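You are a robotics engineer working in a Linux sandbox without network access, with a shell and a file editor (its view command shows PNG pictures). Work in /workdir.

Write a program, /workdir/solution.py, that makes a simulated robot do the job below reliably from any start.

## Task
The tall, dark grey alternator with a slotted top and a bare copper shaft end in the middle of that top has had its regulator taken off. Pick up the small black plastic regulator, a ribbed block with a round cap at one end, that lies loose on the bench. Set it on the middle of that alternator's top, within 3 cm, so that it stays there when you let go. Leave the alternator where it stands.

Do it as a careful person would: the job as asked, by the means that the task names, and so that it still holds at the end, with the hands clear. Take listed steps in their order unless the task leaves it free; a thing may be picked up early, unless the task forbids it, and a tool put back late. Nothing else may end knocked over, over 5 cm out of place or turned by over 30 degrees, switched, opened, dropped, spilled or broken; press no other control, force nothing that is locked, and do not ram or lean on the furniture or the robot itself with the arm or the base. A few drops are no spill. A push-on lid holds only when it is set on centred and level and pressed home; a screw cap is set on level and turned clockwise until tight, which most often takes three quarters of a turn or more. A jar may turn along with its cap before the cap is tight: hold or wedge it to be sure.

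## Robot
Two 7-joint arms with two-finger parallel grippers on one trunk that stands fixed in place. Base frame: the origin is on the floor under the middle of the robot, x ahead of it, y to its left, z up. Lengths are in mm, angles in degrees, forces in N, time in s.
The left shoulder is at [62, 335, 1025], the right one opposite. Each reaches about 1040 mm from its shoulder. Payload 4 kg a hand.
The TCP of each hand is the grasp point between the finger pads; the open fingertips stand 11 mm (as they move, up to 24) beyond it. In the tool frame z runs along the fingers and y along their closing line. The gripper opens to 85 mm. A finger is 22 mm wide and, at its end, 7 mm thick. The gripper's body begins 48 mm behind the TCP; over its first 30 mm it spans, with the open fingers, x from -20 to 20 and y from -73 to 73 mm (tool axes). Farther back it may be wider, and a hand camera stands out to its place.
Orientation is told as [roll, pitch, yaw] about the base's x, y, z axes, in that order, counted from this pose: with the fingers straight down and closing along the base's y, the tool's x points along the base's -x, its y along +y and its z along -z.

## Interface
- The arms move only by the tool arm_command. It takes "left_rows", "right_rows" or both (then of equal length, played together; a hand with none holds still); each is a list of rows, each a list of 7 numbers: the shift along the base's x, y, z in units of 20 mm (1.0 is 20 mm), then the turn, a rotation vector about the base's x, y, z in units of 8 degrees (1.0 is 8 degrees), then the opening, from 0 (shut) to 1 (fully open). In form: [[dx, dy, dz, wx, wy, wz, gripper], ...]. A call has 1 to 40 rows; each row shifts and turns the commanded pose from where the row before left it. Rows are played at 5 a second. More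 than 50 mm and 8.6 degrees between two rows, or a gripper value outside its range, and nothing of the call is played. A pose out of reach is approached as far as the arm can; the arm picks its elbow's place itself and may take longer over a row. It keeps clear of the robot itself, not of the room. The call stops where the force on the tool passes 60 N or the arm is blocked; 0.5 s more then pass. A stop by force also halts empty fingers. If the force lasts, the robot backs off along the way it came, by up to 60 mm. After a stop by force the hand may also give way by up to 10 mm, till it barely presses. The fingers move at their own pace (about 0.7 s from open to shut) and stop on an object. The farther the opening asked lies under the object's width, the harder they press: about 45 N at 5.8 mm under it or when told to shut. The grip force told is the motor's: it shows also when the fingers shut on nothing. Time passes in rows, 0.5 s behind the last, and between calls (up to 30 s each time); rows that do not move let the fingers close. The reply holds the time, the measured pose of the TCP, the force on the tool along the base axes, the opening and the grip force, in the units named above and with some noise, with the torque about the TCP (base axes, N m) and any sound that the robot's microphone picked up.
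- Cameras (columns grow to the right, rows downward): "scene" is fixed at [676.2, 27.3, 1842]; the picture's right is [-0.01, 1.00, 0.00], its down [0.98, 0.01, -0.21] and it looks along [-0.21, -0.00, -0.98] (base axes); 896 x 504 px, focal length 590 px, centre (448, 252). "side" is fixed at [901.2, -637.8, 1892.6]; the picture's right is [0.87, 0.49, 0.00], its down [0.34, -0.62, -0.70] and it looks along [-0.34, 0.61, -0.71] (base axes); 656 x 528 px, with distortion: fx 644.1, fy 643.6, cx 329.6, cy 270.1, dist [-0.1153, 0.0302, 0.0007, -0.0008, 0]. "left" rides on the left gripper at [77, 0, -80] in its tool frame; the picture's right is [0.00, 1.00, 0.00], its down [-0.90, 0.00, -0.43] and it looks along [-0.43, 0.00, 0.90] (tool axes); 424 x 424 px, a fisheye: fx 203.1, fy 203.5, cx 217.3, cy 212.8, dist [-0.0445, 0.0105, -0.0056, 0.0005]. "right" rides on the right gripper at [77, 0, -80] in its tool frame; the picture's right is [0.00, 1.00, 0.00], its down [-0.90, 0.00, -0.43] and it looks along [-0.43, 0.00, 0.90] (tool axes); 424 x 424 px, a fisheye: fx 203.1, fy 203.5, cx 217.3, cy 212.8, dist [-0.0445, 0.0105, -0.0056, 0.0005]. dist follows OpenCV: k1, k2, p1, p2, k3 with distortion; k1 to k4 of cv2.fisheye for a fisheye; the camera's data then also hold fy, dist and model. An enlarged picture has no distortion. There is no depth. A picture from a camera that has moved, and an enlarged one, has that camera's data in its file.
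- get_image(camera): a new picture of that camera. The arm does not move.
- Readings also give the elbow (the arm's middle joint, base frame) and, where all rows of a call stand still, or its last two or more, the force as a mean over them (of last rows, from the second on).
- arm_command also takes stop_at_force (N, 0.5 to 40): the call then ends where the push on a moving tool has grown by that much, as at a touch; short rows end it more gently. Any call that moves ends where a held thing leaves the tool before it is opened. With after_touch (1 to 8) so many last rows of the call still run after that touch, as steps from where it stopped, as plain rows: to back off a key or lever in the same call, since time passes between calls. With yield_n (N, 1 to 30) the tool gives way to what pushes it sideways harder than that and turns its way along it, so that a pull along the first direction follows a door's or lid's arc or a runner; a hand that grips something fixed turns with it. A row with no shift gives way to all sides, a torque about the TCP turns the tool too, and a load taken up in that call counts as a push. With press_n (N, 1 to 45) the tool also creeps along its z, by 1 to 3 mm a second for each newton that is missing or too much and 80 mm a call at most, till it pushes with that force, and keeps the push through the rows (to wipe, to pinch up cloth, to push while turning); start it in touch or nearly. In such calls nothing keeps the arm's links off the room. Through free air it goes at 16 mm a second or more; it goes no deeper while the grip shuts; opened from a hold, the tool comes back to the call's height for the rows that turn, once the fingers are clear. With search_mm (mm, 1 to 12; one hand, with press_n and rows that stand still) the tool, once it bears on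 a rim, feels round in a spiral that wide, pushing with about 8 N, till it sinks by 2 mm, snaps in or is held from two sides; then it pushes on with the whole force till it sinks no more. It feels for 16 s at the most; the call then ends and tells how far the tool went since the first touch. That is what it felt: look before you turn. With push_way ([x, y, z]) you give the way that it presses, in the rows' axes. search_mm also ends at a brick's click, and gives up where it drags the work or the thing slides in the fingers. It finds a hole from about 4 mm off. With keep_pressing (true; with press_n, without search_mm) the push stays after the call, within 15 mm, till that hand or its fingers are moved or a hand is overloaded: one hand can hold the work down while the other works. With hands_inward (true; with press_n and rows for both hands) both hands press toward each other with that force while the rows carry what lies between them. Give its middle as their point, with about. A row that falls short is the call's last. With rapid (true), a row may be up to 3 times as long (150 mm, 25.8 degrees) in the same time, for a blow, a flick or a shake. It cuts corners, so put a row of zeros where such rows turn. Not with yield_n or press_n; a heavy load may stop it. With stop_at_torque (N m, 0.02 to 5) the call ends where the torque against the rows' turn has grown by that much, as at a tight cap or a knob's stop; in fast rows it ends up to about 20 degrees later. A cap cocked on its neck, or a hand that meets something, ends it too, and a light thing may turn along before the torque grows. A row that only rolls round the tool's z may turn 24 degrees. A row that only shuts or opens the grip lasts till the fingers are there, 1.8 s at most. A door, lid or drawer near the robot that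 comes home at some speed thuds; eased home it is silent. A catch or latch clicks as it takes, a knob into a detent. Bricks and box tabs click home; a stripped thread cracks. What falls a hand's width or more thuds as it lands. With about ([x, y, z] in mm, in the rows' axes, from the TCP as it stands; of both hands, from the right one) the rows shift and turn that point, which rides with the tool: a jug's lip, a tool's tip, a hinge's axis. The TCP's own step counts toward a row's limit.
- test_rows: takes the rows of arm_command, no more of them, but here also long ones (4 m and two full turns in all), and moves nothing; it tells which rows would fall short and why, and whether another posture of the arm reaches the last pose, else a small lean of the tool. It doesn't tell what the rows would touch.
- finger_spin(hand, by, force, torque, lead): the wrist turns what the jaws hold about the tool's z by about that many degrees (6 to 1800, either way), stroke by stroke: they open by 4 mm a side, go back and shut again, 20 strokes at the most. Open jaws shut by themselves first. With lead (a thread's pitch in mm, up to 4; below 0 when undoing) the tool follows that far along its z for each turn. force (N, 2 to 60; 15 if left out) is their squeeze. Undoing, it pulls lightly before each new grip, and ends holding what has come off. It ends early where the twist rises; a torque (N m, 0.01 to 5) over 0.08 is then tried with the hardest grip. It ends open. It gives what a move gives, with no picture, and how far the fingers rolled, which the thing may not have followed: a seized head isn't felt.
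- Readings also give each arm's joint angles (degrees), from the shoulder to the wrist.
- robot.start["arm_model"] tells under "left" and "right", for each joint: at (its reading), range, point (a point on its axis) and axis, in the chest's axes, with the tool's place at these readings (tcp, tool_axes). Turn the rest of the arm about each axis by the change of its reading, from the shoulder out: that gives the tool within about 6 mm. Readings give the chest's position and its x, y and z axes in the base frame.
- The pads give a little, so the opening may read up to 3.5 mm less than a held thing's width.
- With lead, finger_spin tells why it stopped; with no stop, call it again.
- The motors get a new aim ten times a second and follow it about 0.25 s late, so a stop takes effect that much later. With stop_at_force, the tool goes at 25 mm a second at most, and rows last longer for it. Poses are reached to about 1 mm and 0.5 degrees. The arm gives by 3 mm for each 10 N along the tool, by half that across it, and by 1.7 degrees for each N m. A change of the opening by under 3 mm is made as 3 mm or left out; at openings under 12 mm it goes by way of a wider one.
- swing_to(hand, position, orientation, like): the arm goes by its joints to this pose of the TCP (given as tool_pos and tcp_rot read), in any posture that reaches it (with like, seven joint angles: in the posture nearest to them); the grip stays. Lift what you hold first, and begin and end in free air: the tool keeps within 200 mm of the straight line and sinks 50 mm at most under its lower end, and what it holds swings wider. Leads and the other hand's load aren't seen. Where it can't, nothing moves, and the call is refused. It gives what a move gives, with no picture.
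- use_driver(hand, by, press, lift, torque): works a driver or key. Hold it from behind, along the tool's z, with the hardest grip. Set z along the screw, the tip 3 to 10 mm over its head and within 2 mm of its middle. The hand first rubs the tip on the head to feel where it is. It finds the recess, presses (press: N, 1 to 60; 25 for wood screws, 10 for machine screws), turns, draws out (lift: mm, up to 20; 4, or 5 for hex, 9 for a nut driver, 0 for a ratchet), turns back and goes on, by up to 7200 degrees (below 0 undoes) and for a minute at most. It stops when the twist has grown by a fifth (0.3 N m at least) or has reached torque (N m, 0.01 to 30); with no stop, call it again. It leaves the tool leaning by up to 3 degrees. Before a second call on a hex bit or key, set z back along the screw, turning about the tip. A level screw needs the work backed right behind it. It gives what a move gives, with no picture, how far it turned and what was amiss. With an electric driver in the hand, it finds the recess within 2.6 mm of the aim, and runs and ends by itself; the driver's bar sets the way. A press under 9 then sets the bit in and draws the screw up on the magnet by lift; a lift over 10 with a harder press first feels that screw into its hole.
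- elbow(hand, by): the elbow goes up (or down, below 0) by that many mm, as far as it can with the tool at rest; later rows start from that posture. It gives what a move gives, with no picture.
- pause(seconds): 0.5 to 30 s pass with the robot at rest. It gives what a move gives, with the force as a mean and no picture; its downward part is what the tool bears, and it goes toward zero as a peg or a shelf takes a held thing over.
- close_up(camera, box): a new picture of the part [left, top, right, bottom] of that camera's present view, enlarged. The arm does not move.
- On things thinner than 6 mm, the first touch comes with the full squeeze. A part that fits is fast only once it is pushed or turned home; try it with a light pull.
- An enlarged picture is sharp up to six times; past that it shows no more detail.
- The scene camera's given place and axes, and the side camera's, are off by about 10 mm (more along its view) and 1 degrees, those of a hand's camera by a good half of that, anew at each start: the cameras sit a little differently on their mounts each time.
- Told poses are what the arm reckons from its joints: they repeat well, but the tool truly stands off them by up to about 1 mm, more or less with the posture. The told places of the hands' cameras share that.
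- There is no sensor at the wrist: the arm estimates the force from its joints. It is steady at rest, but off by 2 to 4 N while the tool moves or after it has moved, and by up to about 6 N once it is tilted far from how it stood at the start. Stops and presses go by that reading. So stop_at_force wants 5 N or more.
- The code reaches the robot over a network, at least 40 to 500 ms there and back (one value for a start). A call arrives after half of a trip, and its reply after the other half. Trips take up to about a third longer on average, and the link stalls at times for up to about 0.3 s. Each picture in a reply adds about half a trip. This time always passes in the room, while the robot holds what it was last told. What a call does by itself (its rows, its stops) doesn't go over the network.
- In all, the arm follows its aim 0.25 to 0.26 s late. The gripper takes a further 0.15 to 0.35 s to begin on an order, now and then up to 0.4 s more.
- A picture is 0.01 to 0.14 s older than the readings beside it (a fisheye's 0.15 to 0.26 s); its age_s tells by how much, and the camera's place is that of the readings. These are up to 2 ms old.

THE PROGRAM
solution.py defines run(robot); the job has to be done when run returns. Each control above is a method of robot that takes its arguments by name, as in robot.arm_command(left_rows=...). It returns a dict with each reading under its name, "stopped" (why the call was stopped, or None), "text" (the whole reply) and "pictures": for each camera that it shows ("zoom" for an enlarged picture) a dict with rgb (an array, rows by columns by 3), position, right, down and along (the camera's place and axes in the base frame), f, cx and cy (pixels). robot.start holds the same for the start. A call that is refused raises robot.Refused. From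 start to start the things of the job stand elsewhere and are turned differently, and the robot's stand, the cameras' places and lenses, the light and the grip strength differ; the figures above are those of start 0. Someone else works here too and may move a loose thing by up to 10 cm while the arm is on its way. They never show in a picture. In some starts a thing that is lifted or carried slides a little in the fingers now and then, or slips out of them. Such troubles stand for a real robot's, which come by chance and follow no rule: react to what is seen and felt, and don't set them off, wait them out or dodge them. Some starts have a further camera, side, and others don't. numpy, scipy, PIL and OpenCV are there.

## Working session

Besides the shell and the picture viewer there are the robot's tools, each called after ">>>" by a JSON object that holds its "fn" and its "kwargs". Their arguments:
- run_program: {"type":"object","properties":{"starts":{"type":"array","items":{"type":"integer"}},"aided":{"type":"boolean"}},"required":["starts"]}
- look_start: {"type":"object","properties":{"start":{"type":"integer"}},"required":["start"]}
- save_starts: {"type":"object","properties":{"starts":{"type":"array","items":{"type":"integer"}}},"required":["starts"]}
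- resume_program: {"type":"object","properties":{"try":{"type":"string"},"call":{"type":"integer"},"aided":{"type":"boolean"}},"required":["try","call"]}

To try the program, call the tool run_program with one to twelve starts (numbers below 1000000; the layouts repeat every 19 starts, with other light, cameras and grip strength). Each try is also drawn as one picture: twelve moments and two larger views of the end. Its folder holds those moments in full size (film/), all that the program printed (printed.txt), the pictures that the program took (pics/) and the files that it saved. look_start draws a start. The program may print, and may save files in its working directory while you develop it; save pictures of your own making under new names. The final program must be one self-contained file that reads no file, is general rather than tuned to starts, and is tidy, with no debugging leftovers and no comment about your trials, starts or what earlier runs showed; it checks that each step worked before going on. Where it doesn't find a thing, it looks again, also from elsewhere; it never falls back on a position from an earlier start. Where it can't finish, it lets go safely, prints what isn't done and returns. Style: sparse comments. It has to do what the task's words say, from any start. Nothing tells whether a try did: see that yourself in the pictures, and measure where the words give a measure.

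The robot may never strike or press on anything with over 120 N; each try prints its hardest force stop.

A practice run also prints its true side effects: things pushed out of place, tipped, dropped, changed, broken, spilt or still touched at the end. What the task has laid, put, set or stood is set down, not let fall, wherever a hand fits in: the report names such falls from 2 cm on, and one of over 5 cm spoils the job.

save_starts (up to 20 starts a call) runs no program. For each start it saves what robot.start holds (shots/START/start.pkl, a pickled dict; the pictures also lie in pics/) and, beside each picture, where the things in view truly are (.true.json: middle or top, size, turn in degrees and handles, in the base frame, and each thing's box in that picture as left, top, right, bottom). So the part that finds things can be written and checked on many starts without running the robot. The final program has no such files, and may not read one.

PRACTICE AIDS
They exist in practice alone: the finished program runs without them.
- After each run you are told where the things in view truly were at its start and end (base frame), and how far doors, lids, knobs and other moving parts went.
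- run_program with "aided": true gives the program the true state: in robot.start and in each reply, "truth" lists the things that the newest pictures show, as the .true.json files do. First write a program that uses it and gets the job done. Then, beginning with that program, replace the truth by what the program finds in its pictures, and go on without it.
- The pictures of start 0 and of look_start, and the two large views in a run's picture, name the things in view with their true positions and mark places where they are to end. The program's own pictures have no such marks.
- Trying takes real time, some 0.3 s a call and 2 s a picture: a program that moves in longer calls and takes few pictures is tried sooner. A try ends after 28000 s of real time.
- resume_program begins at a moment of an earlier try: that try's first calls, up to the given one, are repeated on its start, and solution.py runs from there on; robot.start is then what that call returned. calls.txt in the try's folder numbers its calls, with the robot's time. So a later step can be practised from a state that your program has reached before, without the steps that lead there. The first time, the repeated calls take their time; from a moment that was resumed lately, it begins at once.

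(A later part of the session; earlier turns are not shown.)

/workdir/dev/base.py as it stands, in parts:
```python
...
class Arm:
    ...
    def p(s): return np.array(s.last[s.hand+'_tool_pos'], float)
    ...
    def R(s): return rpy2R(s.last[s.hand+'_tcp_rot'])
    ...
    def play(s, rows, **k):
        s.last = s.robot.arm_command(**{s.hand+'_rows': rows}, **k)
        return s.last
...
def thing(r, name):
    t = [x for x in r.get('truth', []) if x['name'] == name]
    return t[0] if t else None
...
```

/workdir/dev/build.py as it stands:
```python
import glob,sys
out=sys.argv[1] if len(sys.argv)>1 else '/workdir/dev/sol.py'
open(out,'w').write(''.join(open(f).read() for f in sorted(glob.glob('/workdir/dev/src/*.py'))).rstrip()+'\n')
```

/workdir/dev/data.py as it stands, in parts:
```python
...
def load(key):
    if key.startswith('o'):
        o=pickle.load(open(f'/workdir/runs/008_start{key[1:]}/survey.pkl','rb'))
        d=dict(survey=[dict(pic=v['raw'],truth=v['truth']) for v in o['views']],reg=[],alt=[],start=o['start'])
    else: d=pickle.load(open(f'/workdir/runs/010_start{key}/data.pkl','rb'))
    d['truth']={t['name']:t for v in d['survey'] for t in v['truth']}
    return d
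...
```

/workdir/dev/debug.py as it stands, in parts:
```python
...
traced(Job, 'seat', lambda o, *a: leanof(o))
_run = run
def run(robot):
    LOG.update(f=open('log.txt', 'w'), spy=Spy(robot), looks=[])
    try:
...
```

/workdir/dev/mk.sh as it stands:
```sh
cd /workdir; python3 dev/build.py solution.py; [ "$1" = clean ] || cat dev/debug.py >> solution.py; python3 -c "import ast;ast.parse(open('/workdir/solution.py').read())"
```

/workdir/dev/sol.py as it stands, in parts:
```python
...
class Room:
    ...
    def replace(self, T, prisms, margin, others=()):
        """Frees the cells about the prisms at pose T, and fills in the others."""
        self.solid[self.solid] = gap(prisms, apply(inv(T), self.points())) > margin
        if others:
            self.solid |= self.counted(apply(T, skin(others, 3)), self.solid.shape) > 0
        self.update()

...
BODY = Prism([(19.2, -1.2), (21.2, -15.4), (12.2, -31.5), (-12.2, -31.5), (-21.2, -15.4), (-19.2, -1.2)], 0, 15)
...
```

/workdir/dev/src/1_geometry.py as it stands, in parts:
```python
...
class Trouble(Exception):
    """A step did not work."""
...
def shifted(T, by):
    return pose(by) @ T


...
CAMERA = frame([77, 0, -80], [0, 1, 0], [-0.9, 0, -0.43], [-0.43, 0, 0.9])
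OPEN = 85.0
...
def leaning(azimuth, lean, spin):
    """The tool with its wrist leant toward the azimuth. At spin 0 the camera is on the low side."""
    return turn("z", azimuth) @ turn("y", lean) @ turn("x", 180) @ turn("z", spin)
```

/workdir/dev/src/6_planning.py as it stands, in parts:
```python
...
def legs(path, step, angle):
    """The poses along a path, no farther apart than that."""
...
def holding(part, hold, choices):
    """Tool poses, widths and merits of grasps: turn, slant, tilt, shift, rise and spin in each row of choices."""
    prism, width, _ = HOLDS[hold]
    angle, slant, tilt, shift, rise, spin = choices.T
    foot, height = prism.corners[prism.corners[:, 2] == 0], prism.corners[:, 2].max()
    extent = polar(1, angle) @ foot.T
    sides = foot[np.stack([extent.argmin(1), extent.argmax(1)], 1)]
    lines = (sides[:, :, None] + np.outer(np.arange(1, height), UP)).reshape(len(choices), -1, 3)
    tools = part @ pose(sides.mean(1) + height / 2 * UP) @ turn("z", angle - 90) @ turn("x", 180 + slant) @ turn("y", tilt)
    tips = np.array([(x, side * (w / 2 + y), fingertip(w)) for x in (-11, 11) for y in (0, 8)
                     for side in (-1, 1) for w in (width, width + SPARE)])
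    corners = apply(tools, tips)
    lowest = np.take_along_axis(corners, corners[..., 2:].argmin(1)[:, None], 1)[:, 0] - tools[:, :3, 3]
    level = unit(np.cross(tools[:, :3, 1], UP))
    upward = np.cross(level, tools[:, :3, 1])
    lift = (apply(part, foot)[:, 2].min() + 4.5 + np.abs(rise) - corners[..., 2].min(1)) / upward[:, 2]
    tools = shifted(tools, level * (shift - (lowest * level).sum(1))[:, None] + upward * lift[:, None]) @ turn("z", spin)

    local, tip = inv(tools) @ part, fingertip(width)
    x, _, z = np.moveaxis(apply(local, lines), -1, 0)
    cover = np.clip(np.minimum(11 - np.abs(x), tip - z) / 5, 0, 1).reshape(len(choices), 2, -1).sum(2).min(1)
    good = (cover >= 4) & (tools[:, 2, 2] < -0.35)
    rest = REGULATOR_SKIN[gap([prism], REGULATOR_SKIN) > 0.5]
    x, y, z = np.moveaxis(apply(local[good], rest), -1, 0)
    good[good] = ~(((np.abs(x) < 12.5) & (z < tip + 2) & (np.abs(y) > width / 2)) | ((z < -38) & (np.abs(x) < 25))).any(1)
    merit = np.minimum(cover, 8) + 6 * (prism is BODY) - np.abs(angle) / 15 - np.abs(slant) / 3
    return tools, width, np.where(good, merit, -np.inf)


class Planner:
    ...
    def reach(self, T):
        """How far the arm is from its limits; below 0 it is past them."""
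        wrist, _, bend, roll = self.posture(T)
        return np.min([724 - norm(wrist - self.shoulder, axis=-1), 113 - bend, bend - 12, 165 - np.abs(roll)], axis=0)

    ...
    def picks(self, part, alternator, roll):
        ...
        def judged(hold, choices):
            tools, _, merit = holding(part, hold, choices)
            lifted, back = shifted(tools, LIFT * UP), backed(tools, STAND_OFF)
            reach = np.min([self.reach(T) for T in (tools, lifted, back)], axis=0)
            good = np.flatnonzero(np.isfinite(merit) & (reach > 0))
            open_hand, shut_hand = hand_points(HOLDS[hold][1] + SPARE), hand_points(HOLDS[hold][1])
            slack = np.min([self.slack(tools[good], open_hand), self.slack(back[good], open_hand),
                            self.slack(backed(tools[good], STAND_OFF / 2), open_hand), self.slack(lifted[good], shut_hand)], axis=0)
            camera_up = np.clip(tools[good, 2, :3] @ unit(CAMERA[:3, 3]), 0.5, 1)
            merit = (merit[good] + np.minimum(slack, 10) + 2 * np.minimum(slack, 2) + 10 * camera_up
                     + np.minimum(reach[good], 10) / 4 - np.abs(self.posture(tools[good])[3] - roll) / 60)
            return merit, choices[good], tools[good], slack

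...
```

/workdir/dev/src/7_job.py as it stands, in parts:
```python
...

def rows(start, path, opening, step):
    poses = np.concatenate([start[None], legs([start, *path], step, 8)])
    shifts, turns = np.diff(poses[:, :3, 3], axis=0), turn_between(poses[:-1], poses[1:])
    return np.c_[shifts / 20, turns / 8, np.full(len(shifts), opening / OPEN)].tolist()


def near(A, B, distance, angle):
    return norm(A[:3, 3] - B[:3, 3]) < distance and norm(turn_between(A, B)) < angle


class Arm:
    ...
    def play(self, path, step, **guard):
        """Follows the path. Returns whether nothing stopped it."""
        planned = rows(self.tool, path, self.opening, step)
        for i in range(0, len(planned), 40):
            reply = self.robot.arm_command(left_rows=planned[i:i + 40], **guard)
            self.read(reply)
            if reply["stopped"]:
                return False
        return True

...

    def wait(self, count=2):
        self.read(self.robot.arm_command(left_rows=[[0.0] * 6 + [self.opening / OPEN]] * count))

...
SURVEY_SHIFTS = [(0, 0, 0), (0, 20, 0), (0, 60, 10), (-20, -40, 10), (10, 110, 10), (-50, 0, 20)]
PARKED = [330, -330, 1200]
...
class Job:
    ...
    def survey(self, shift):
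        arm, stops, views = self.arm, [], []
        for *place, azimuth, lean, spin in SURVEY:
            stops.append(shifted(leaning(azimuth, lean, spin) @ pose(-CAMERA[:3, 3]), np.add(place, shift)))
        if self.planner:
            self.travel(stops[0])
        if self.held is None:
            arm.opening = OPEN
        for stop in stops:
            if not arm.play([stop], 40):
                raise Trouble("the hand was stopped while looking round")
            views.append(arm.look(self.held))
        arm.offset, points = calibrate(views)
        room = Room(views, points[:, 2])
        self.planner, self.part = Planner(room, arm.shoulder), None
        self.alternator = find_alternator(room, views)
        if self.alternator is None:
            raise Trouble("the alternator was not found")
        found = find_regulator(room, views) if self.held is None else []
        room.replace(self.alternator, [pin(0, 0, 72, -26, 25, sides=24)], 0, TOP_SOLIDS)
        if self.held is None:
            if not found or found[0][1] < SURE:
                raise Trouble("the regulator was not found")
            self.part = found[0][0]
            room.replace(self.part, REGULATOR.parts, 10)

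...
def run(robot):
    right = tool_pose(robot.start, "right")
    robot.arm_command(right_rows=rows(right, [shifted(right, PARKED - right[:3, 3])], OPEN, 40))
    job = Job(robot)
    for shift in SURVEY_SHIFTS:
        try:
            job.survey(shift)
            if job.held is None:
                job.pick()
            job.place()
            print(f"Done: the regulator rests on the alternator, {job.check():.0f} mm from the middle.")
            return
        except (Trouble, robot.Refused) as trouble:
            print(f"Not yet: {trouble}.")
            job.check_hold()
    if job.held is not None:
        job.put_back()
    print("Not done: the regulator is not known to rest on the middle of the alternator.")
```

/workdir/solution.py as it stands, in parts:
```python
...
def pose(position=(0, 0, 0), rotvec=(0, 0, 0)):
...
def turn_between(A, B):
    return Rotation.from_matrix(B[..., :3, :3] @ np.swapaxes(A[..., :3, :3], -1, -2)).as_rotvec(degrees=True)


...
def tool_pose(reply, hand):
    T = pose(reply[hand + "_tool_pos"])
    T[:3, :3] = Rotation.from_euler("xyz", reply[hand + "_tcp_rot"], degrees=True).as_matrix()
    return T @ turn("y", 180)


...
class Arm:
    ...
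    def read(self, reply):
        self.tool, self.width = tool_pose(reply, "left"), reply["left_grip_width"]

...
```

```bash
cd /workdir; cut -c1-260 runs/013_start1/log.txt | sed -n '14,200p'; echo; cut -c1-330 runs/013_start8/log.txt | sed -n '14,62p'
```

```text
   find_alternator (4.4s) bench 883.2 [ 674.7  -58.2 1025.8] rpy [-0.  -0.  11.8] true [675.0, -58.0, 956.0]
   find_regulator (7.0s) 0.64 [701.4  90.2 896.4]  rpy [  0.  -0. -86.] ; 0.30 [704.9  90.1 897.6]  rpy [-0.   0.  92.6] ; 0.23 [ 626.7 -302.8  897.5]  rpy [ 0.   0.  92.1]
   picks (1.7s) 
      m47 w42 [688.8  89.7 911.8] lean 35 az 166 flip roll -26 slack 11.2
      m40 w29 [723.   92.8 909.6] lean 56 az 175 flip roll -148 slack 9.9
      m36 w29 [728.   92.8 916.9] lean 36 az 174 low roll 138 slack 10.0
   route (1.1s) 26 poses left 25.3
#38 test every row is in reach
#39 74.8s 6rows gNone [ 625.   183.4 1220.3] lean 20 az 181 flip q7 -89.1 F[0.6, -1.2, -0.5] w64.5 | reg [702.0, 91.0, 894.0] yaw -86.0 tilt 0   
#40 87.0s 26rows g15 [657.4  97.1 956. ] lean 35 az 165 flip q7 -14.3 F[0.3, -1.4, -0.4] w64.5 | reg [702.0, 91.0, 894.0] yaw -86.0 tilt 0   
#42 zoom | reg [702.0, 91.0, 894.0] yaw -86.0 tilt 0
   search (0.3s) reg score 0.88 mid [700.6  89.8 895.3]  rpy [  0.    0.  -85.6] moved [-0.8 -0.4 -1.1]
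#43 91.5s 4rows g10 [688.7  90.3 910.5] lean 35 az 166 flip q7 -15.1 F[-0.1, -1.0, -0.5] w64.5 | reg [702.0, 91.0, 894.0] yaw -86.0 tilt 0   
#45 zoom | reg [702.0, 91.0, 894.0] yaw -86.0 tilt 0
   search (0.2s) reg score 0.86 mid [700.4  89.9 895.2]  rpy [  0.    0.  -85.6] moved [-0.2  0.1 -0. ]
#46 95.3s 6rows gNone [688.9  89.3 910.6] lean 35 az 166 flip q7 -15.1 F[0.2, -0.4, -0.7] w42.4 | reg [702.0, 90.0, 894.0] yaw -85.0 tilt 0   
#47 96.5s 1rows g15 [688.4  89.6 925.7] lean 35 az 166 flip q7 -14.8 F[0.5, -0.7, -1.9] w42.4 | reg [702.0, 90.0, 909.0] yaw -85.0 tilt 0   
   seat (0.0s) [ 667.7  -58.4 1055.2] lean 35 az 168 flip
   route (0.7s) 23 poses left 13.0
#48 108.9s 23rows g15 [ 667.7  -58.4 1082.6] lean 35 az 168 flip q7 -27.3 F[-0.3, -1.6, -1.7] w42.4 | reg [681.0, -57.0, 1066.0] yaw -84.0 tilt 0   
#50 zoom | reg [681.0, -57.0, 1066.0] yaw -84.0 tilt 0
   search (0.3s) reg score 0.62 mid [ 679.3  -57.6 1067.4]  rpy [  0.1   0.4 -83.8] moved [-0.8 -0.5  0.6]
   search (0.6s) alt score 0.82 [ 673.9  -58.4 1026.3] rpy [-0.  -0.  12.1]
   seat (0.0s) [ 667.8  -58.6 1055.2] lean 35 az 171 flip
#51 112.2s 1rows g8 [ 668.4  -58.3 1067.2] lean 35 az 171 flip q7 -32.1 F[-1.1, -1.1, -1.6] w42.4 | reg [682.0, -57.0, 1050.0] yaw -80.0 tilt 0   
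#53 zoom | reg [682.0, -57.0, 1050.0] yaw -80.0 tilt 0
   search (0.2s) reg score 0.61 mid [ 679.6  -57.7 1051.7]  rpy [ -0.4   0.4 -80. ] moved [-0.1  0.   0.3]
   search (0.6s) alt score 0.80 [ 674.1  -58.9 1027.7] rpy [ 0.   0.  11.5]
   seat (0.0s) [ 668.   -59.1 1056.2] lean 36 az 170 flip
#54 117.4s 12rows g5 [ 668.6  -59.7 1053.8] lean 35 az 170 flip q7 -32.4 F[-0.4, -1.0, 0.5] w42.4 | reg [682.0, -58.0, 1037.0] yaw -81.0 tilt 1 stopped in row 12 (left hand): the force on the tool changed by as much as was asked; the commanded pose now lies on
#55 119.6s 6rows gNone [ 668.7  -59.7 1053.8] lean 35 az 170 flip q7 -32.4 F[-0.2, -1.2, 0.3] w57.2 | reg [682.0, -58.0, 1037.0] yaw -81.0 tilt 0   
#56 122.4s 3rows g15 [ 637.1  -53.6 1098.4] lean 35 az 170 flip q7 -33.1 F[-0.5, -1.1, -0.5] w57.2 | reg [682.0, -58.0, 1037.0] yaw -81.0 tilt 0   
#58 zoom | reg [682.0, -58.0, 1037.0] yaw -81.0 tilt 0
   search (0.3s) reg score 0.52 mid [ 679.9  -59.  1038.8]  rpy [ -0.7  -0.8 -81.2] moved [ 0.8 -0.2 -0.5]
   route (0.5s) 7 poses left 31.9
#59 128.1s 7rows g15 [ 608.1  -48.6 1169.4] lean 35 az 170 flip q7 -32.3 F[0.6, -2.3, -0.6] w57.2 | reg [682.0, -58.0, 1037.0] yaw -81.0 tilt 0   
#61 zoom | reg [682.0, -58.0, 1037.0] yaw -81.0 tilt 0
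   search (0.3s) reg score 0.51 mid [ 680.6  -59.  1037.8]  rpy [  2.4   0.1 -80.8] moved [ 0.7  0.  -1. ]

   find_alternator (4.3s) bench 881.3 [ 625.  -107.  1023.9] rpy [-0. -0. 12.] true [625.0, -108.0, 956.0]
   find_regulator (7.2s) 0.57 [660.2  76.9 894.4]  rpy [  0.    0.  -86.6] ; 0.31 [664.6  77.3 895.7]  rpy [ 0.  -0.  93.3] ; 0.25 [474.4 511.2 895.8]  rpy [  -0.     0.  -170.9]
   picks (1.8s) 
      m43 w29 [677.9  75.4 917.4] lean 47 az 197 flip roll -109 slack 10.7
      m38 w42 [647.9  76.7 911. ] lean 32 az 163 flip roll -21 slack 2.9
      m30 w29 [680.3  77.8 917.9] lean 38 az 186 low roll 104 slack 10.2
   route (1.1s) 26 poses left 12.2
#38 test every row is in reach
#39 85.2s 6rows gNone [ 624.5  184.3 1220.9] lean 20 az 180 flip q7 -89.1 F[-0.1, 1.1, -1.3] w51.3 | reg [661.0, 76.0, 894.0] yaw -86.0 tilt 0   
#40 97.9s 26rows g15 [639.9  63.2 954. ] lean 47 az 197 flip q7 -86.4 F[-1.0, 1.4, -0.9] w51.3 | reg [661.0, 76.0, 894.0] yaw -86.0 tilt 0   
#42 zoom | reg [661.0, 76.0, 894.0] yaw -86.0 tilt 0
   search (0.2s) reg score 0.85 mid [659.6  75.7 893.4]  rpy [  0.1   0.  -86.3] moved [-0.6 -1.2 -1. ]
#43 103.2s 4rows g10 [677.6  73.2 916.6] lean 47 az 197 flip q7 -85.3 F[-0.9, 0.4, -0.1] w51.3 | reg [661.0, 76.0, 894.0] yaw -86.0 tilt 0   
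#45 zoom | reg [661.0, 76.0, 894.0] yaw -86.0 tilt 0
   search (0.3s) reg score 0.59 mid [659.3  75.5 893.3]  rpy [  0.1   0.  -86.5] moved [-0.3 -0.3 -0.1]
#46 108.3s 6rows gNone [677.4  73.2 916.9] lean 47 az 197 flip q7 -85.4 F[-0.8, 0.5, 0.0] w28.1 | reg [661.0, 76.0, 894.0] yaw -87.0 tilt 0   
#47 109.8s 1rows g15 [677.1  74.  931.6] lean 47 az 197 flip q7 -83.8 F[-0.5, 0.9, -1.1] w28.1 | reg [661.0, 76.0, 909.0] yaw -87.0 tilt 0   
   seat (0.0s) [ 640.  -122.3 1061.5] lean 47 az 152 flip
   route (1.0s) 33 poses left 11.0
#48 115.6s 33rows g15 [ 627.5   77.7 1016.2] lean 42 az 185 flip q7 -64.1 F[-0.2, -0.4, -1.6] w0.0 | reg [730.0, 48.0, 908.0] yaw 95.0 tilt 113 stopped in row 10 (left hand): the held thing left the tool; the commanded pose is now the measured one  
#49 117.5s 5rows gNone [ 627.5   77.7 1016.2] lean 43 az 185 flip q7 -64.1 F[-0.1, -0.8, -1.6] w0.0 | reg [745.0, 54.0, 890.0] yaw 134.0 tilt 167   
   route (1.7s) 70 poses left 30.8
#50 128.1s 40rows g15 [ 623.6   21.4 1135.6] lean 33 az 180 low q7 57.6 F[-0.1, 1.0, -1.2] w0.0 | reg [745.0, 54.0, 890.0] yaw 134.0 tilt 167   
#51 135.1s 30rows g15 [ 620.8  -20.6 1225. ] lean 28 az 170 low q7 149.1 F[0.2, 0.7, -0.3] w0.0 | reg [745.0, 54.0, 890.0] yaw 134.0 tilt 167   
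   route (0.3s) 5 poses left 22.3
#52 138.2s 5rows g15 [ 624.1   21.6 1235.3] lean 28 az 170 low q7 151.1 F[-1.3, 1.0, -0.6] w0.0 | reg [745.0, 54.0, 890.0] yaw 134.0 tilt 167   
#53 139.9s 1rows gNone [ 624.1   22.  1236.1] lean 28 az 169 low q7 151.9 F[-1.1, 0.8, -0.9] w85.1 | reg [745.0, 54.0, 890.0] yaw 134.0 tilt 167   
#56 144.1s 3rows gNone [ 607.9  128.5 1224.4] lean 33 az 185 low q7 137.7 F[0.1, 0.9, 0.2] w85.1 | reg [745.0, 54.0, 890.0] yaw 134.0 tilt 167   
#59 148.5s 3rows gNone [ 619.4  220.1 1231.7] lean 20 az 180 low q7 160.5 F[-0.5, 1.7, -0.3] w85.1 | reg [745.0, 54.0, 890.0] yaw 134.0 tilt 167   
#62 152.3s 3rows gNone [ 637.4  304.6 1225.5] lean 33 az 172 low q7 175.3 F[-0.1, -0.9, -0.6] w85.1 | reg [745.0, 54.0, 890.0] yaw 134.0 tilt 167   
#65 157.2s 9rows gNone [ 668.9  186.8 1243.7] lean 25 az 180 low q7 98.6 F[0.0, 0.0, -0.6] w85.1 | reg [745.0, 54.0, 890.0] yaw 134.0 tilt 167   
#68 160.8s 3rows gNone [ 646.1   93.8 1222.6] lean 25 az 160 flip q7 70.8 F[0.9, 1.7, -0.5] w85.1 | reg [745.0, 54.0, 890.0] yaw 134.0 tilt 167   
#71 165.3s 8rows gNone [ 578.6  269.2 1239.4] lean 12 az 180 flip q7 29.1 F[-1.8, 1.1, -0.3] w85.1 | reg [745.0, 54.0, 890.0] yaw 134.0 tilt 167   
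#74 169.6s 7rows gNone [ 630.1   31.2 1221.1] lean 32 az 150 flip q7 -1.8 F[0.6, 1.7, -0.4] w85.1 | reg [745.0, 54.0, 890.0] yaw 134.0 tilt 167   
#77 173.1s 3rows gNone [ 665.2  129.7 1221.8] lean 30 az 160 flip q7 -1.1 F[-0.7, -0.7, -0.7] w85.1 | reg [745.0, 54.0, 890.0] yaw 134.0 tilt 167   
#80 176.9s 3rows gNone [ 682.5  220.1 1222.6] lean 30 az 180 flip q7 -15.5 F[-1.1, -0.2, -1.5] w85.1 | reg [745.0, 54.0, 890.0] yaw 134.0 tilt 167   
#83 181.0s 5rows gNone [ 695.2  285.8 1225.5] lean 28 az 200 flip q7 -48.2 F[0.0, 0.0, 0.3] w85.1 | reg [745.0, 54.0, 890.0] yaw 134.0 tilt 167   
#86 185.1s 6rows gNone [ 625.   244.2 1229.7] lean 20 az 180 flip q7 -88.7 F[0.8, -0.2, 0.0] w85.1 | reg [745.0, 54.0, 890.0] yaw 134.0 tilt 167   
   calibrate (4.9s) [ 0.7  0.9 -1.2] rpy [0.  0.  0.2]
   find_alternator (4.6s) bench 882.1 [ 624.7 -107.5 1023.8] rpy [-0. -0. 12.] true [625.0, -108.0, 956.0]
   find_regulator (8.5s) 0.37 [744.5  54.2 895.6]  rpy [  0.   -0.  -46.9] ; 0.30 [748.1  52.3 896.4]  rpy [  0.   -0.  129.9] ; 0.27 [ 571.1 -353.1  896.4]  rpy [  0.    0.  -58.1]
   route (1.7s) 75 poses left -39.7
   route (1.4s) 69 poses left 8.6
#89 226.0s 40rows g15 [ 614.9  186.4 1187.7] lean 25 az 174 flip q7 54.5 F[-0.6, -0.3, -0.8] w85.1 | reg [745.0, 54.0, 890.0] yaw 134.0 tilt 167   
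#90 234.3s 29rows g15 [ 631.3   72.6 1236.5] lean 28 az 170 low q7 152.0 F[-0.6, 0.5, -1.8] w85.1 | reg [745.0, 54.0, 890.0] yaw 134.0 tilt 167   
#91 235.5s 1rows gNone [ 634.    72.  1235.8] lean 28 az 170 low q7 152.1 F[-0.5, -0.1, -0.2] w85.1 | reg [745.0, 54.0, 890.0] yaw 134.0 tilt 167   
#94 239.7s 3rows gNone [ 618.7  179.  1224.2] lean 33 az 185 low q7 140.8 F[1.0, 0.0, -0.5] w85.1 | reg [745.0, 54.0, 890.0] yaw 134.0 tilt 167   
#97 244.1s 3rows gNone [ 629.3  269.9 1231.1] lean 20 az 180 low q7 162.3 F[0.1, 0.5, -1.7] w85.1 | reg [745.0, 54.0, 890.0] yaw 134.0 tilt 167   
#100 247.8s 3rows gNone [ 647.8  354.9 1225.3] lean 33 az 172 low q7 175.1 F[0.4, 1.0, -0.6] w85.1 | reg [745.0, 54.0, 890.0] yaw 134.0 tilt 167   
```

View /workdir/runs/013_start8/film.png

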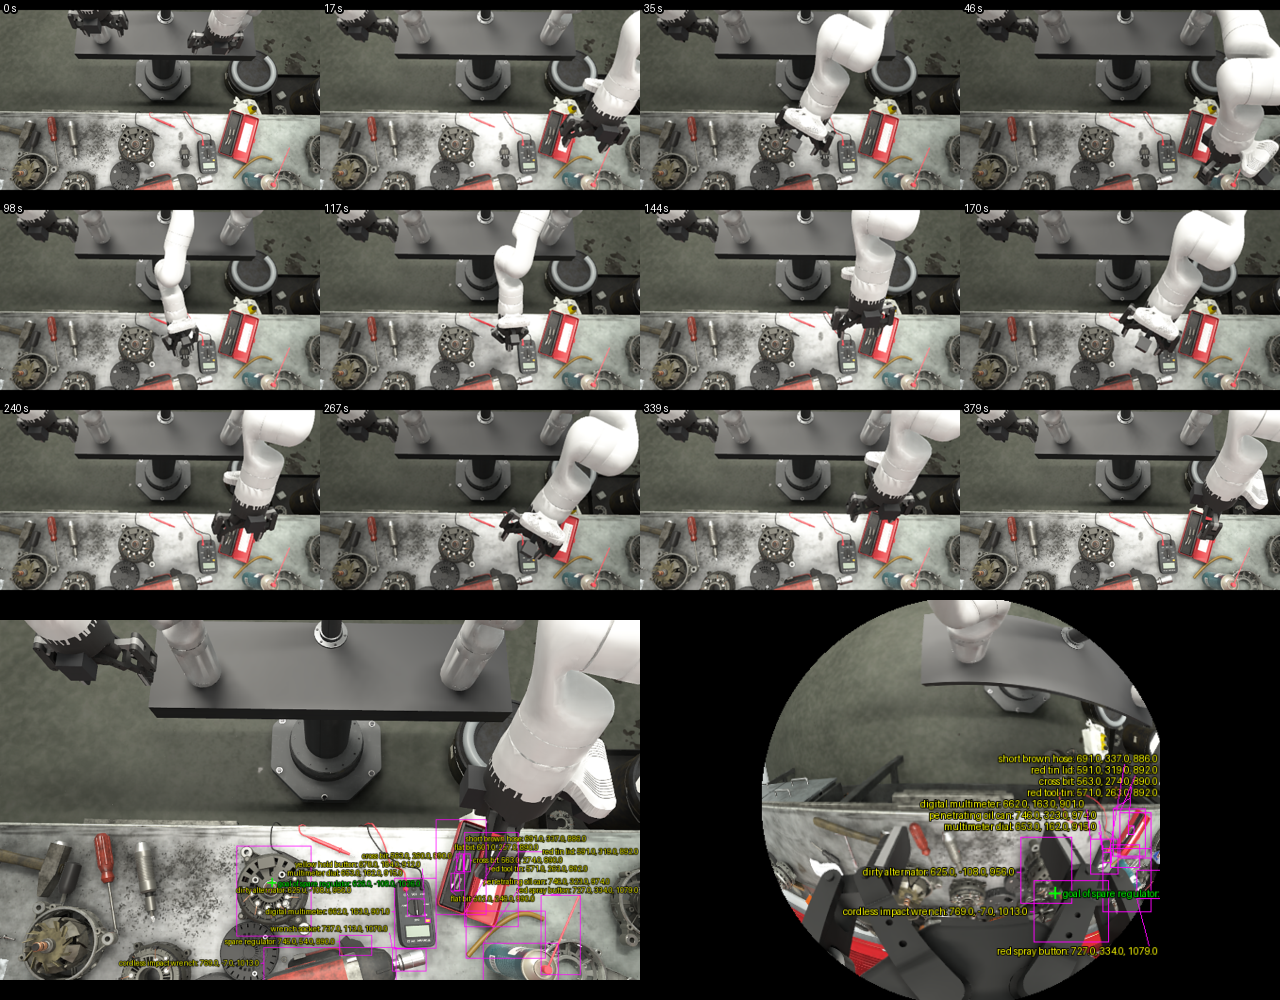

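```bash
cd /workdir; python3 - <<'E'
import pickle,numpy as np
d=pickle.load(open('runs/013_start8/data.pkl','rb'))
for n in (45,46,47):
    name,k,r=d['calls'][n]; print(r['text'][:900]); print([t for t in r['truth'] if 'regul' in t['name']])
rows=np.round(d['calls'][47][1]['left_rows'],4).tolist()
open('solution.py','w').write(open('dev/base.py').read()+f'''
ROWS={rows[:16]}
def run(robot):
    a=Arm(robot,'left')
    for row in ROWS:
        r=a.play([row],stop_at_force=15); t=thing(r,'spare regulator')
        print(r['clock'],a.p.round(),r['left_grip_width'],r['left_grasp_force'],t and (np.round(a.R.T@(np.array(t['centre'])-a.p)),t['yaw'],t['tilt']),r['stopped'] and r['stopped'][:60])
        if r['stopped']: break
''')
E
cat runs/007_start8/printed.txt | cut -c1-200 | head -30; cat runs/007_start8/log.txt 2>/dev/null | cut -c1-200 | head -30
```

```text
clock: 108.3
left_tool_pos: [677.4, 73.2, 916.9]
left_tcp_rot: [0.8, 46.9, -161.6]
left_ft_force: [-0.8, 0.5, 0.0]
left_mean force: [-0.82, 0.44, 0.02]
left_moment: [0.19, -0.19, 0.06]
left_grip_width: 28.1
left_grasp_force: 19.3
left_joint angles: [59.5, 45.5, 35.1, 90.7, 33.8, 24.9, -85.4]
left_elbow: [219.0, 73.0, 1317.0]
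right_tool_pos: [329.8, -330.1, 1199.7]
right_tcp_rot: [0.0, -0.1, 0.0]
right_ft_force: [0.5, 0.7, 0.2]
right_mean force: [0.61, 0.66, 0.18]
right_moment: [-0.22, 0.09, -0.22]
right_grip_width: 85.1
right_grasp_force: 0.1
right_joint angles: [35.6, -7.1, 30.1, 84.0, 3.6, 102.0, 175.0]
right_elbow: [24.0, -363.0, 1443.2]
left joints allow a turn about the tool's z of: [280.0, -170.0]
chest position: [0.1, 0.2, 1024.8]
chest axes: [[1.0, 0.0, 0.0], [0.0, 1.0, 0.0], [0.0, 0.0, 1.0]]
[{'name': 'spare regulator', 'centre': [661.0, 76.0, 894.0], 'size': [61.0, 87.0, 28.0], 'yaw': -87.0, 'tilt': 0, 'foot_top_z': [880.0, 908.0]}]
clock: 109.8
left_tool_pos: [677.1, 74.0, 931.6]
left_tcp_rot: [0.8, 46.8, -161.6]
left_ft_force: [-0.5, 0.9, -1.1]
left_moment: [0.15, 0.0, -0.19]
left_grip_width: 28.1
left_grasp_force: 19.8
left_joint angles: [59.1, 43.8, 34.3, 90.0, 33.5, 26.7, -83.8]
left_elbow: [216.9, 80.9, 1326.0]
right_tool_pos: [329.8, -330.1, 1199.7]
right_tcp_rot: [0.0, -0.1, 0.0]
right_ft_force: [0.5, 0.8, 0.1]
right_moment: [-0.22, 0.1, -0.23]
right_grip_width: 85.1
right_grasp_force: 0.2
right_joint angles: [35.6, -7.1, 30.1, 84.0, 3.6, 102.0, 175.0]
right_elbow: [24.0, -363.0, 1443.2]
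left joints allow a turn about the tool's z of: [280.0, -170.0]
chest position: [0.1, 0.2, 1024.8]
chest axes: [[1.0, 0.0, 0.0], [0.0, 1.0, 0.0], [0.0, 0.0, 1.0]]
[{'name': 'spare regulator', 'centre': [661.0, 76.0, 909.0], 'size': [61.0, 87.0, 28.0], 'yaw': -87.0, 'tilt': 0, 'foot_top_z': [895.0, 923.0]}]
clock: 115.6
left_tool_pos: [627.5, 77.7, 1016.2]
left_tcp_rot: [0.0, 42.5, -175.2]
left_ft_force: [-0.2, -0.4, -1.6]
left_moment: [0.45, 0.12, -0.09]
left_grip_width: 0.0
left_grasp_force: 11.1
left_joint angles: [53.1, 26.0, 23.7, 96.2, 32.8, 29.4, -64.1]
left_elbow: [176.9, 183.9, 1402.0]
right_tool_pos: [329.8, -330.1, 1199.7]
right_tcp_rot: [0.0, -0.1, 0.0]
right_ft_force: [0.7, 1.0, 0.0]
right_moment: [-0.3, 0.18, -0.2]
right_grip_width: 85.1
right_grasp_force: 0.1
right_joint angles: [35.6, -7.1, 30.1, 84.0, 3.6, 102.0, 175.0]
right_elbow: [24.0, -363.0, 1443.2]
left joints allow a turn about the tool's z of: [260.0, -190.0]
chest position: [0.1, 0.2, 1024.8]
chest axes: [[1.0, 0.0, 0.0001], [0.0, 1.0, 0.0], [-0.0001, 0.0, 1.0]]
stopped in row 10 (left hand): the held thing left the tool; the commanded pose is now the measured one
[{'name': 'spare regulator', 'centre': [730.0, 48.0, 908.0], 'size': [61.0, 87.0, 28.0], 'yaw': 95.0, 'tilt': 113, 'foot_top_z': [859.0, 957.0]}]
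   start 0.0 [661.0, 76.0, 894.0] -86.0 0 inhand [-306.4  -49.9  288.7] w 85.1 0.0 None
   far 3.1 [661.0, 76.0, 894.0] -86.0 0 inhand [-10.3  -2.3 270. ] w 62.3 0.1 None
   pre 5.1 [666.0, 76.0, 894.0] -86.0 0 inhand [-11.    0.  103.5] w 62.3 0.1 None
   pre 6.2 [740.0, 73.0, 894.0] -83.0 0 inhand [-75.4  -7.7 130.7] w 62.3 0.0 None
   pre 7.5 [740.0, 73.0, 894.0] -83.0 0 inhand [ -9.    0.5 100.7] w 62.3 0.1 None
   at 10.2 [740.0, 73.0, 894.0] -83.0 0 inhand [-7.3 -0.3 20.5] w 62.3 0.1 None
   shut 12.9 [740.0, 73.0, 894.0] -83.0 0 inhand [-7.4 -0.2 20.1] w 42.2 20.0 None
   lift 14.7 [739.0, 73.0, 922.0] -83.0 1 inhand [-8.2  0.1 20.3] w 42.2 18.9 None
   lift2 18.0 [699.0, 72.0, 1063.0] -85.0 46 inhand [-1.4 -0.1 31.2] w 42.2 19.8 None
   over 21.8 [624.0, -112.0, 1077.0] -91.0 49 inhand [ 0.1 -0.5 31. ] w 42.2 19.8 None
   near 23.5 [623.0, -111.0, 1055.0] -91.0 47 inhand [-0.2 -0.4 30.8] w 42.2 19.6 None
   touch 25.2 [624.0, -111.0, 1055.0] -89.0 44 inhand [-1.8  0.9 29.7] w 42.2 20.2 stopped in row 4 (left hand): the force on the tool changed 
   open 27.8 [601.0, -112.0, 1031.0] -88.0 20 inhand [31.2 -1.5 40.7] w 61.9 0.1 None
   back 30.4 [601.0, -112.0, 1031.0] -88.0 20 inhand [ 37.6  -1.3 119.2] w 61.9 0.1 None
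   end 34.3 [601.0, -112.0, 1031.0] -88.0 20 inhand [ 37.7  -1.6 119. ] w 61.9 0.1 None
RESULT d [ 0 -4] set [-1.000e+00 -3.000e+00  1.055e+03] -89.0 end [ -24.   -4. 1031.] -88.0 20
```

>>> {"fn": "resume_program", "kwargs": {"try": "013_start8", "call": 47, "aided": true}}

```text
start 8: the program ran to its end; ended at 122 s after 9 calls; force stops 0; side effects: regulator spare was dropped, not set down; spare regulator was let fall 7 cm into its place; picture: runs/014_start8/film.png
truly, at the start (base frame, mm): spare regulator middle [661.0, 76.0, 894.0], turned -86.0 degrees; dirty alternator middle [625.0, -108.0, 956.0], turned -78.0 degrees; red test probe middle [534.0, 1.0, 885.0], turned -22.0 degrees; cross bit middle [563.0, 260.0, 890.0], turned -103.0 degrees; cross bit middle [563.0, 274.0, 890.0], turned -105.0 degrees; red tool tin middle [571.0, 263.0, 892.0], turned -19.0 degrees; red test lead middle [501.0, 35.0, 831.0]; wrench socket middle [737.0, 113.0, 1070.0], turned to 0.0 degrees (shut 0.0, open 360.0); flat bit middle [602.0, 246.0, 890.0], turned -113.0 degrees; multimeter dial middle [653.0, 162.0, 915.0], turned to 0.0 degrees (shut -100.0, open 100.0); flat bit middle [601.0, 257.0, 890.0], turned -117.0 degrees; black test probe middle [569.0, -61.0, 885.0], turned -26.0 degrees; red tin lid middle [591.0, 319.0, 892.0], turned to 180.0 degrees (shut 0.0, open 180.0); black test lead middle [501.0, 4.0, 806.0]; digital multimeter middle [662.0, 163.0, 901.0], turned -86.0 degrees; yellow hold button middle [678.0, 184.0, 912.0], slid to -0.0 (shut 0.0, open 2.0)
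truly, at the end (base frame, mm): spare regulator middle [746.0, 87.0, 894.0], turned -90.0 degrees; dirty alternator middle [625.0, -108.0, 956.0], turned -78.0 degrees; wrench socket middle [737.0, 113.0, 1070.0], turned to 0.0 degrees (shut 0.0, open 360.0); multimeter dial middle [653.0, 162.0, 915.0], turned to 0.0 degrees (shut -100.0, open 100.0); digital multimeter middle [662.0, 163.0, 901.0], turned -86.0 degrees; yellow hold button middle [678.0, 184.0, 912.0], slid to -0.0 (shut 0.0, open 2.0); wrench trigger middle [766.0, 5.0, 1020.0], slid to -0.0 (shut 0.0, open 7.0); cordless impact wrench middle [769.0, -7.0, 1013.0], turned 105.0 degrees; battery release button middle [761.0, 24.0, 914.0], slid to -0.0 (shut 0.0, open 2.0); red test probe middle [534.0, 1.0, 885.0], turned -22.0 degrees; black test probe middle [569.0, -61.0, 885.0], turned -26.0 degrees; wrench battery middle [774.0, -23.0, 901.0], turned 105.0 degrees; flat bit middle [602.0, 246.0, 890.0], turned -113.0 degrees; flat bit middle [601.0, 257.0, 890.0], turned -117.0 degrees; red test lead middle [501.0, 35.0, 831.0]; cross bit middle [563.0, 260.0, 890.0], turned -103.0 degrees
truly, parts that move: wrench socket turns from 0 (shut) to 360 (open) degrees: 0 at the start, 0 to 0 on the way, 0 at the end; multimeter dial turns from -100 (shut) to 100 (open) degrees: 0 at the start, 0 to 0 on the way, 0 at the end; red tin lid turns from 0 (shut) to 180 (open) degrees: 180 at the start, 180 to 180 on the way, 180 at the end; yellow hold button slides from 0 (shut) to 2 (open) mm: -0 at the start, -0 to -0 on the way, -0 at the end; wrench trigger slides from 0 (shut) to 7 (open) mm: -0 at the start, -0 to -0 on the way, -0 at the end; battery release button slides from 0 (shut) to 2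 (open) mm: -0 at the start, -0 to -0 on the way, -0 at the end; red spray button slides from 0 (shut) to 2 (open) mm: -0 at the start, -0 to -0 on the way, -0 at the end
111.2 [672.  74. 940.] 28.1 19.7 (array([-26.,  -8.,   5.]), -88.0, 1) None
112.6 [667.  74. 949.] 28.1 19.6 (array([-26.,  -8.,   5.]), -90.0, 1) None
113.9 [662.  75. 958.] 28.1 19.6 (array([-26.,  -7.,   5.]), -91.0, 2) None
115.3 [656.  76. 966.] 28.1 19.6 (array([-26.,  -8.,   5.]), -92.0, 2) None
116.6 [652.  76. 976.] 28.1 20.0 (array([-26.,  -7.,   5.]), -94.0, 3) None
117.9 [647.  75. 984.] 28.1 19.9 (array([-27.,  -7.,   5.]), -95.0, 3) None
119.3 [642.  76. 992.] 28.1 19.3 (array([-26.,  -7.,   5.]), -96.0, 4) None
120.7 [ 636.   77. 1001.] 28.1 20.3 (array([-26.,  -8.,   5.]), -98.0, 4) None
122.0 [ 631.   77. 1011.] 0.0 12.2 (array([  8.,  -1., 160.]), -90.0, 3) stopped in row 1 (left hand): the held thing left the tool;
```

```bash
cd /workdir; sh dev/mk.sh; python3 - <<'E'
import pickle,sys
sys.path.insert(0,'/workdir')
from solution import *
for run_ in ('013_start1','013_start8'):
  d=pickle.load(open(f'runs/{run_}/data.pkl','rb'))
  aim=tool_pose(d['start'],'left'); prev=aim
  for n,(name,k,r) in enumerate(d['calls'][:56]):
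    if name!='arm_command' or 'left_rows' not in k: continue
    alt=prev
    for row in np.array(k['left_rows']):
        def step(T):
            U=pose(rotvec=row[3:6]*8)@T; U[:3,3]=T[:3,3]+row[:3]*20; return U
        aim=step(aim); alt=step(alt)
    T=tool_pose(r,'left')
    if n>30: print(n+1,len(k['left_rows']),'vs commanded',T[:3,3]-aim[:3,3],turn_between(aim,T),' vs from-measured',T[:3,3]-alt[:3,3],turn_between(alt,T),r['text'].split('\n')[-1][:150] if r['stopped'] or 'reach' in r['text'] else '')
    prev=T
    if r['stopped']: aim=T
E
```

```text
32 5 vs commanded [0.8 0.  0.2] [-0.   0.1 -0.1]  vs from-measured [-0.3  0.8 -0.1] [ 0.  -0.1 -0.1] 
33 2 vs commanded [ 0.5 -0.3  0.4] [ 0.   0.2 -0.2]  vs from-measured [-0.3 -0.3  0.2] [ 0.1  0.1 -0.1] 
35 6 vs commanded [ 0.4 -0.6  0.2] [0.  0.1 0.2]  vs from-measured [-0.1 -0.3 -0.2] [0.1 0.  0.4] 
36 2 vs commanded [ 0.7 -1.1  0.3] [0.1 0.2 0. ]  vs from-measured [ 0.3 -0.5  0.1] [ 0.   0.1 -0.2] 
39 6 vs commanded [ 0.7 -1.1  0.4] [0.1 0.2 0. ]  vs from-measured [0.  0.  0.1] [0. 0. 0.] 
40 26 vs commanded [-0.2 -1.5 -0.5] [-0.   0.1 -0.1]  vs from-measured [-0.9 -0.4 -0.9] [-0.2  0.2 -0.2] 
41 2 vs commanded [ 0.  -1.9 -0.1] [-0.1  0.1 -0. ]  vs from-measured [ 0.2 -0.4  0.4] [-0.1  0.   0. ] 
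43 4 vs commanded [ 0.7 -0.8 -0.3] [-0.2 -0.1 -0.1]  vs from-measured [ 0.6  1.  -0.2] [-0.1 -0.2 -0.1] 
44 2 vs commanded [ 0.9 -1.9 -0.4] [-0.1 -0.1 -0. ]  vs from-measured [ 0.2 -1.1 -0.1] [ 0.1 -0.   0.1] 
46 6 vs commanded [ 0.9 -1.8 -0.2] [-0.2 -0.1 -0.1]  vs from-measured [0.  0.1 0.2] [-0.1  0.  -0.1] 
47 1 vs commanded [ 0.4 -1.5 -0.1] [-0.1  0.  -0. ]  vs from-measured [-0.5  0.3  0.1] [0.1 0.1 0.1] 
48 23 vs commanded [ 0.3 -1.5 -0.6] [-0.   0.2  0.1]  vs from-measured [-0.   0.  -0.6] [0.1 0.2 0.2] 
49 2 vs commanded [ 0.4 -1.2 -0.3] [-0.   0.1  0.1]  vs from-measured [0.1 0.3 0.3] [-0.  -0.1 -0. ] 
51 1 vs commanded [ 1.1 -0.8 -0.3] [ 0.3  0.2 -0.3]  vs from-measured [0.6 0.3 0. ] [ 0.4  0.1 -0.4] 
52 2 vs commanded [ 1.1 -1.  -0.5] [ 0.3  0.2 -0.2]  vs from-measured [ 0.  -0.2 -0.2] [0.  0.  0.1] 
54 12 vs commanded [ 1.6 -1.7  5.1] [-0.1  0.4 -0.2]  vs from-measured [ 0.6 -0.6  5.6] [-0.4  0.2  0. ] stopped in row 12 (left hand): the force on the tool changed by as much as was asked; the commanded pose now lies on the row's line, as far along as t
55 6 vs commanded [0.1 0.  0. ] [0. 0. 0.]  vs from-measured [0.1 0.  0. ] [0. 0. 0.] 
56 3 vs commanded [-0.2  0.4 -0.2] [0. 0. 0.]  vs from-measured [-0.3  0.4 -0.2] [0. 0. 0.] 
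32 5 vs commanded [0.3 0.4 0.3] [ 0.  -0.2 -0.1]  vs from-measured [ 0.  -0.4 -0.5] [-0.1 -0.1  0.1] 
33 2 vs commanded [0.1 0.  0.5] [ 0.  -0.2 -0.3]  vs from-measured [-0.2 -0.4  0.2] [ 0.  -0.  -0.2] 
35 6 vs commanded [-0.2  0.3  1.3] [-0.1 -0.2 -0.3]  vs from-measured [-0.3  0.3  0.8] [-0.3  0.1 -0.1] 
36 2 vs commanded [-0.2  0.1  1.1] [-0.1 -0.   0.2]  vs from-measured [ 0.  -0.2 -0.2] [0.  0.2 0.4] 
39 6 vs commanded [-0.2  0.1  1.1] [-0.1 -0.   0.2]  vs from-measured [0. 0. 0.] [0. 0. 0.] 
40 26 vs commanded [ 0.3 -0.4  0.2] [ 0.  -0.3 -0. ]  vs from-measured [ 0.5 -0.6 -0.9] [ 0.2 -0.2 -0.1] 
41 2 vs commanded [ 0.4 -0.   0.6] [-0.1 -0.3 -0. ]  vs from-measured [0.1 0.4 0.4] [-0.1 -0.   0. ] 
43 4 vs commanded [ 0.7 -1.2  0.8] [-0.1  0.   0.1]  vs from-measured [ 0.3 -1.1  0.2] [-0.   0.3  0.1] 
44 2 vs commanded [ 0.5 -1.2  1.1] [-0.1  0.   0.1]  vs from-measured [-0.2  0.   0.3] [0. 0. 0.] 
46 6 vs commanded [ 0.5 -1.2  1.1] [-0.  -0.1  0.1]  vs from-measured [0. 0. 0.] [ 0.  -0.1  0. ] 
47 1 vs commanded [ 0.2 -0.4  0.8] [-0.1  0.   0.1]  vs from-measured [-0.3  0.8 -0.3] [-0.   0.1 -0. ] 
48 33 vs commanded [-12.4 199.6 -72.5] [ 1.4  4.3 32.5]  vs from-measured [-12.5 200.  -73.3] [ 1.4  4.2 32.4] stopped in row 10 (left hand): the held thing left the tool; the commanded pose is now the measured one
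49 5 vs commanded [0. 0. 0.] [0.1 0.  0.1]  vs from-measured [0. 0. 0.] [0.1 0.  0.1] 
50 40 vs commanded [-1.9 -1.2  0.3] [ 0.1 -0.2  0.1]  vs from-measured [-1.9 -1.2  0.3] [ 0.1 -0.1  0.1] 
51 30 vs commanded [-3.1 -2.3 -0.5] [-0.1  0.2  0.1]  vs from-measured [-1.3 -1.1 -0.8] [0.2 0.4 0.1] 
52 5 vs commanded [-3.  -2.3 -0.7] [-0.1 -0.1  0.2]  vs from-measured [ 0.2 -0.1 -0.2] [-0.1 -0.3  0.1] 
53 1 vs commanded [-2.8 -2.  -0.1] [-0.2 -0.1 -0.3]  vs from-measured [0.2 0.3 0.6] [-0.1  0.  -0.4] 
54 2 vs commanded [-2.8 -2.  -0.3] [-0.2 -0.1 -0.3]  vs from-measured [ 0.   0.  -0.2] [0. 0. 0.] 
56 3 vs commanded [-2.7 -2.9 -0.8] [-0.1  0.1  0. ]  vs from-measured [ 0.2 -0.9 -0.4] [0.1 0.2 0.4] 
```

```bash
cd /workdir; python3 - <<'E'
p='dev/src/7_job.py'
s=open(p).read()
a=s.index('def rows('); b=s.index('def near(')
s=s[:a]+'''def rows(poses, opening):
    shifts, turns = np.diff(poses[:, :3, 3], axis=0), turn_between(poses[:-1], poses[1:])
    return np.c_[shifts / 20, turns / 8, np.full(len(shifts), opening / OPEN)].tolist()


'''+s[b:]
a=s.index('        planned = rows('); b=s.index('    def wait(')
s=s[:a]+'''        poses = legs([self.tool, *path], step, 6)
        for i in range(0, len(poses), 30):
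            reply = self.robot.arm_command(left_rows=rows(np.array([self.tool, *poses[i:i + 30]]), self.opening), **guard)
            self.read(reply)
            if reply["stopped"]:
                return False
        return True

    def move(self, path, force=15):
        for way, tolerance in ((path, 1.5), (path[-1:], 3)):
            if not self.play(way, 20, stop_at_force=force):
                raise Trouble("the hand was stopped on its way")
            if near(self.tool, path[-1], tolerance, tolerance / 2):
                return
        raise Trouble("the hand fell short")

    def reaches(self, path):
        poses = np.array([self.tool, *path[::-1][::len(path) // 40 + 1][::-1]])
        return "short" not in self.robot.test_rows(left_rows=rows(poses, self.opening))["text"]

'''+s[b:]
s=s.replace("robot.arm_command(right_rows=rows(right, [shifted(right, PARKED - right[:3, 3])], OPEN, 40))",
 "robot.arm_command(right_rows=rows(shifted(right, np.linspace(0, PARKED - right[:3, 3], 12)), OPEN))")
s=s.replace('''            stops.append(shifted(leaning(azimuth, lean, spin) @ pose(-CAMERA[:3, 3]), np.add(place, shift)))''','''            stops.append(shifted(leaning(azimuth, lean, spin) @ pose(-CAMERA[:3, 3]), place))''')
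s=s.replace("if not arm.play([stop], 40):","if not arm.play([shifted(stop, shift)], 40):")
open(p,'w').write(s)
p='dev/src/6_planning.py'
s=open(p).read()
s=s.replace("min() + 4.5 + np.abs(rise)","min() + 3.5 + np.abs(rise)")
s=s.replace('''    good = (cover >= 4)''','''    depth = np.where(np.abs(x) < 9, tip - z, 0).reshape(len(choices), 2, -1).max(2).min(1)
    good = (cover >= 4)''')
s=s.replace("merit = np.minimum(cover, 8) + 6 * (prism is BODY)","merit = np.minimum(cover, 12) / 2 + np.minimum(depth, 20) / 2 + 8 * (prism is BODY)")
s=s.replace("+ np.minimum(reach[good], 10) / 4 -","+ np.minimum(reach[good], 10) / 4 - 10 * tools[good, 2, 2] -")
open(p,'w').write(s)
p='dev/debug.py'
s=open(p).read()
s=s.replace("_run = run\n","_run = run\nSURVEY_SHIFTS = SURVEY_SHIFTS[:2]\n")
open(p,'w').write(s)
E
sh dev/mk.sh
```

```text
(no output)
```

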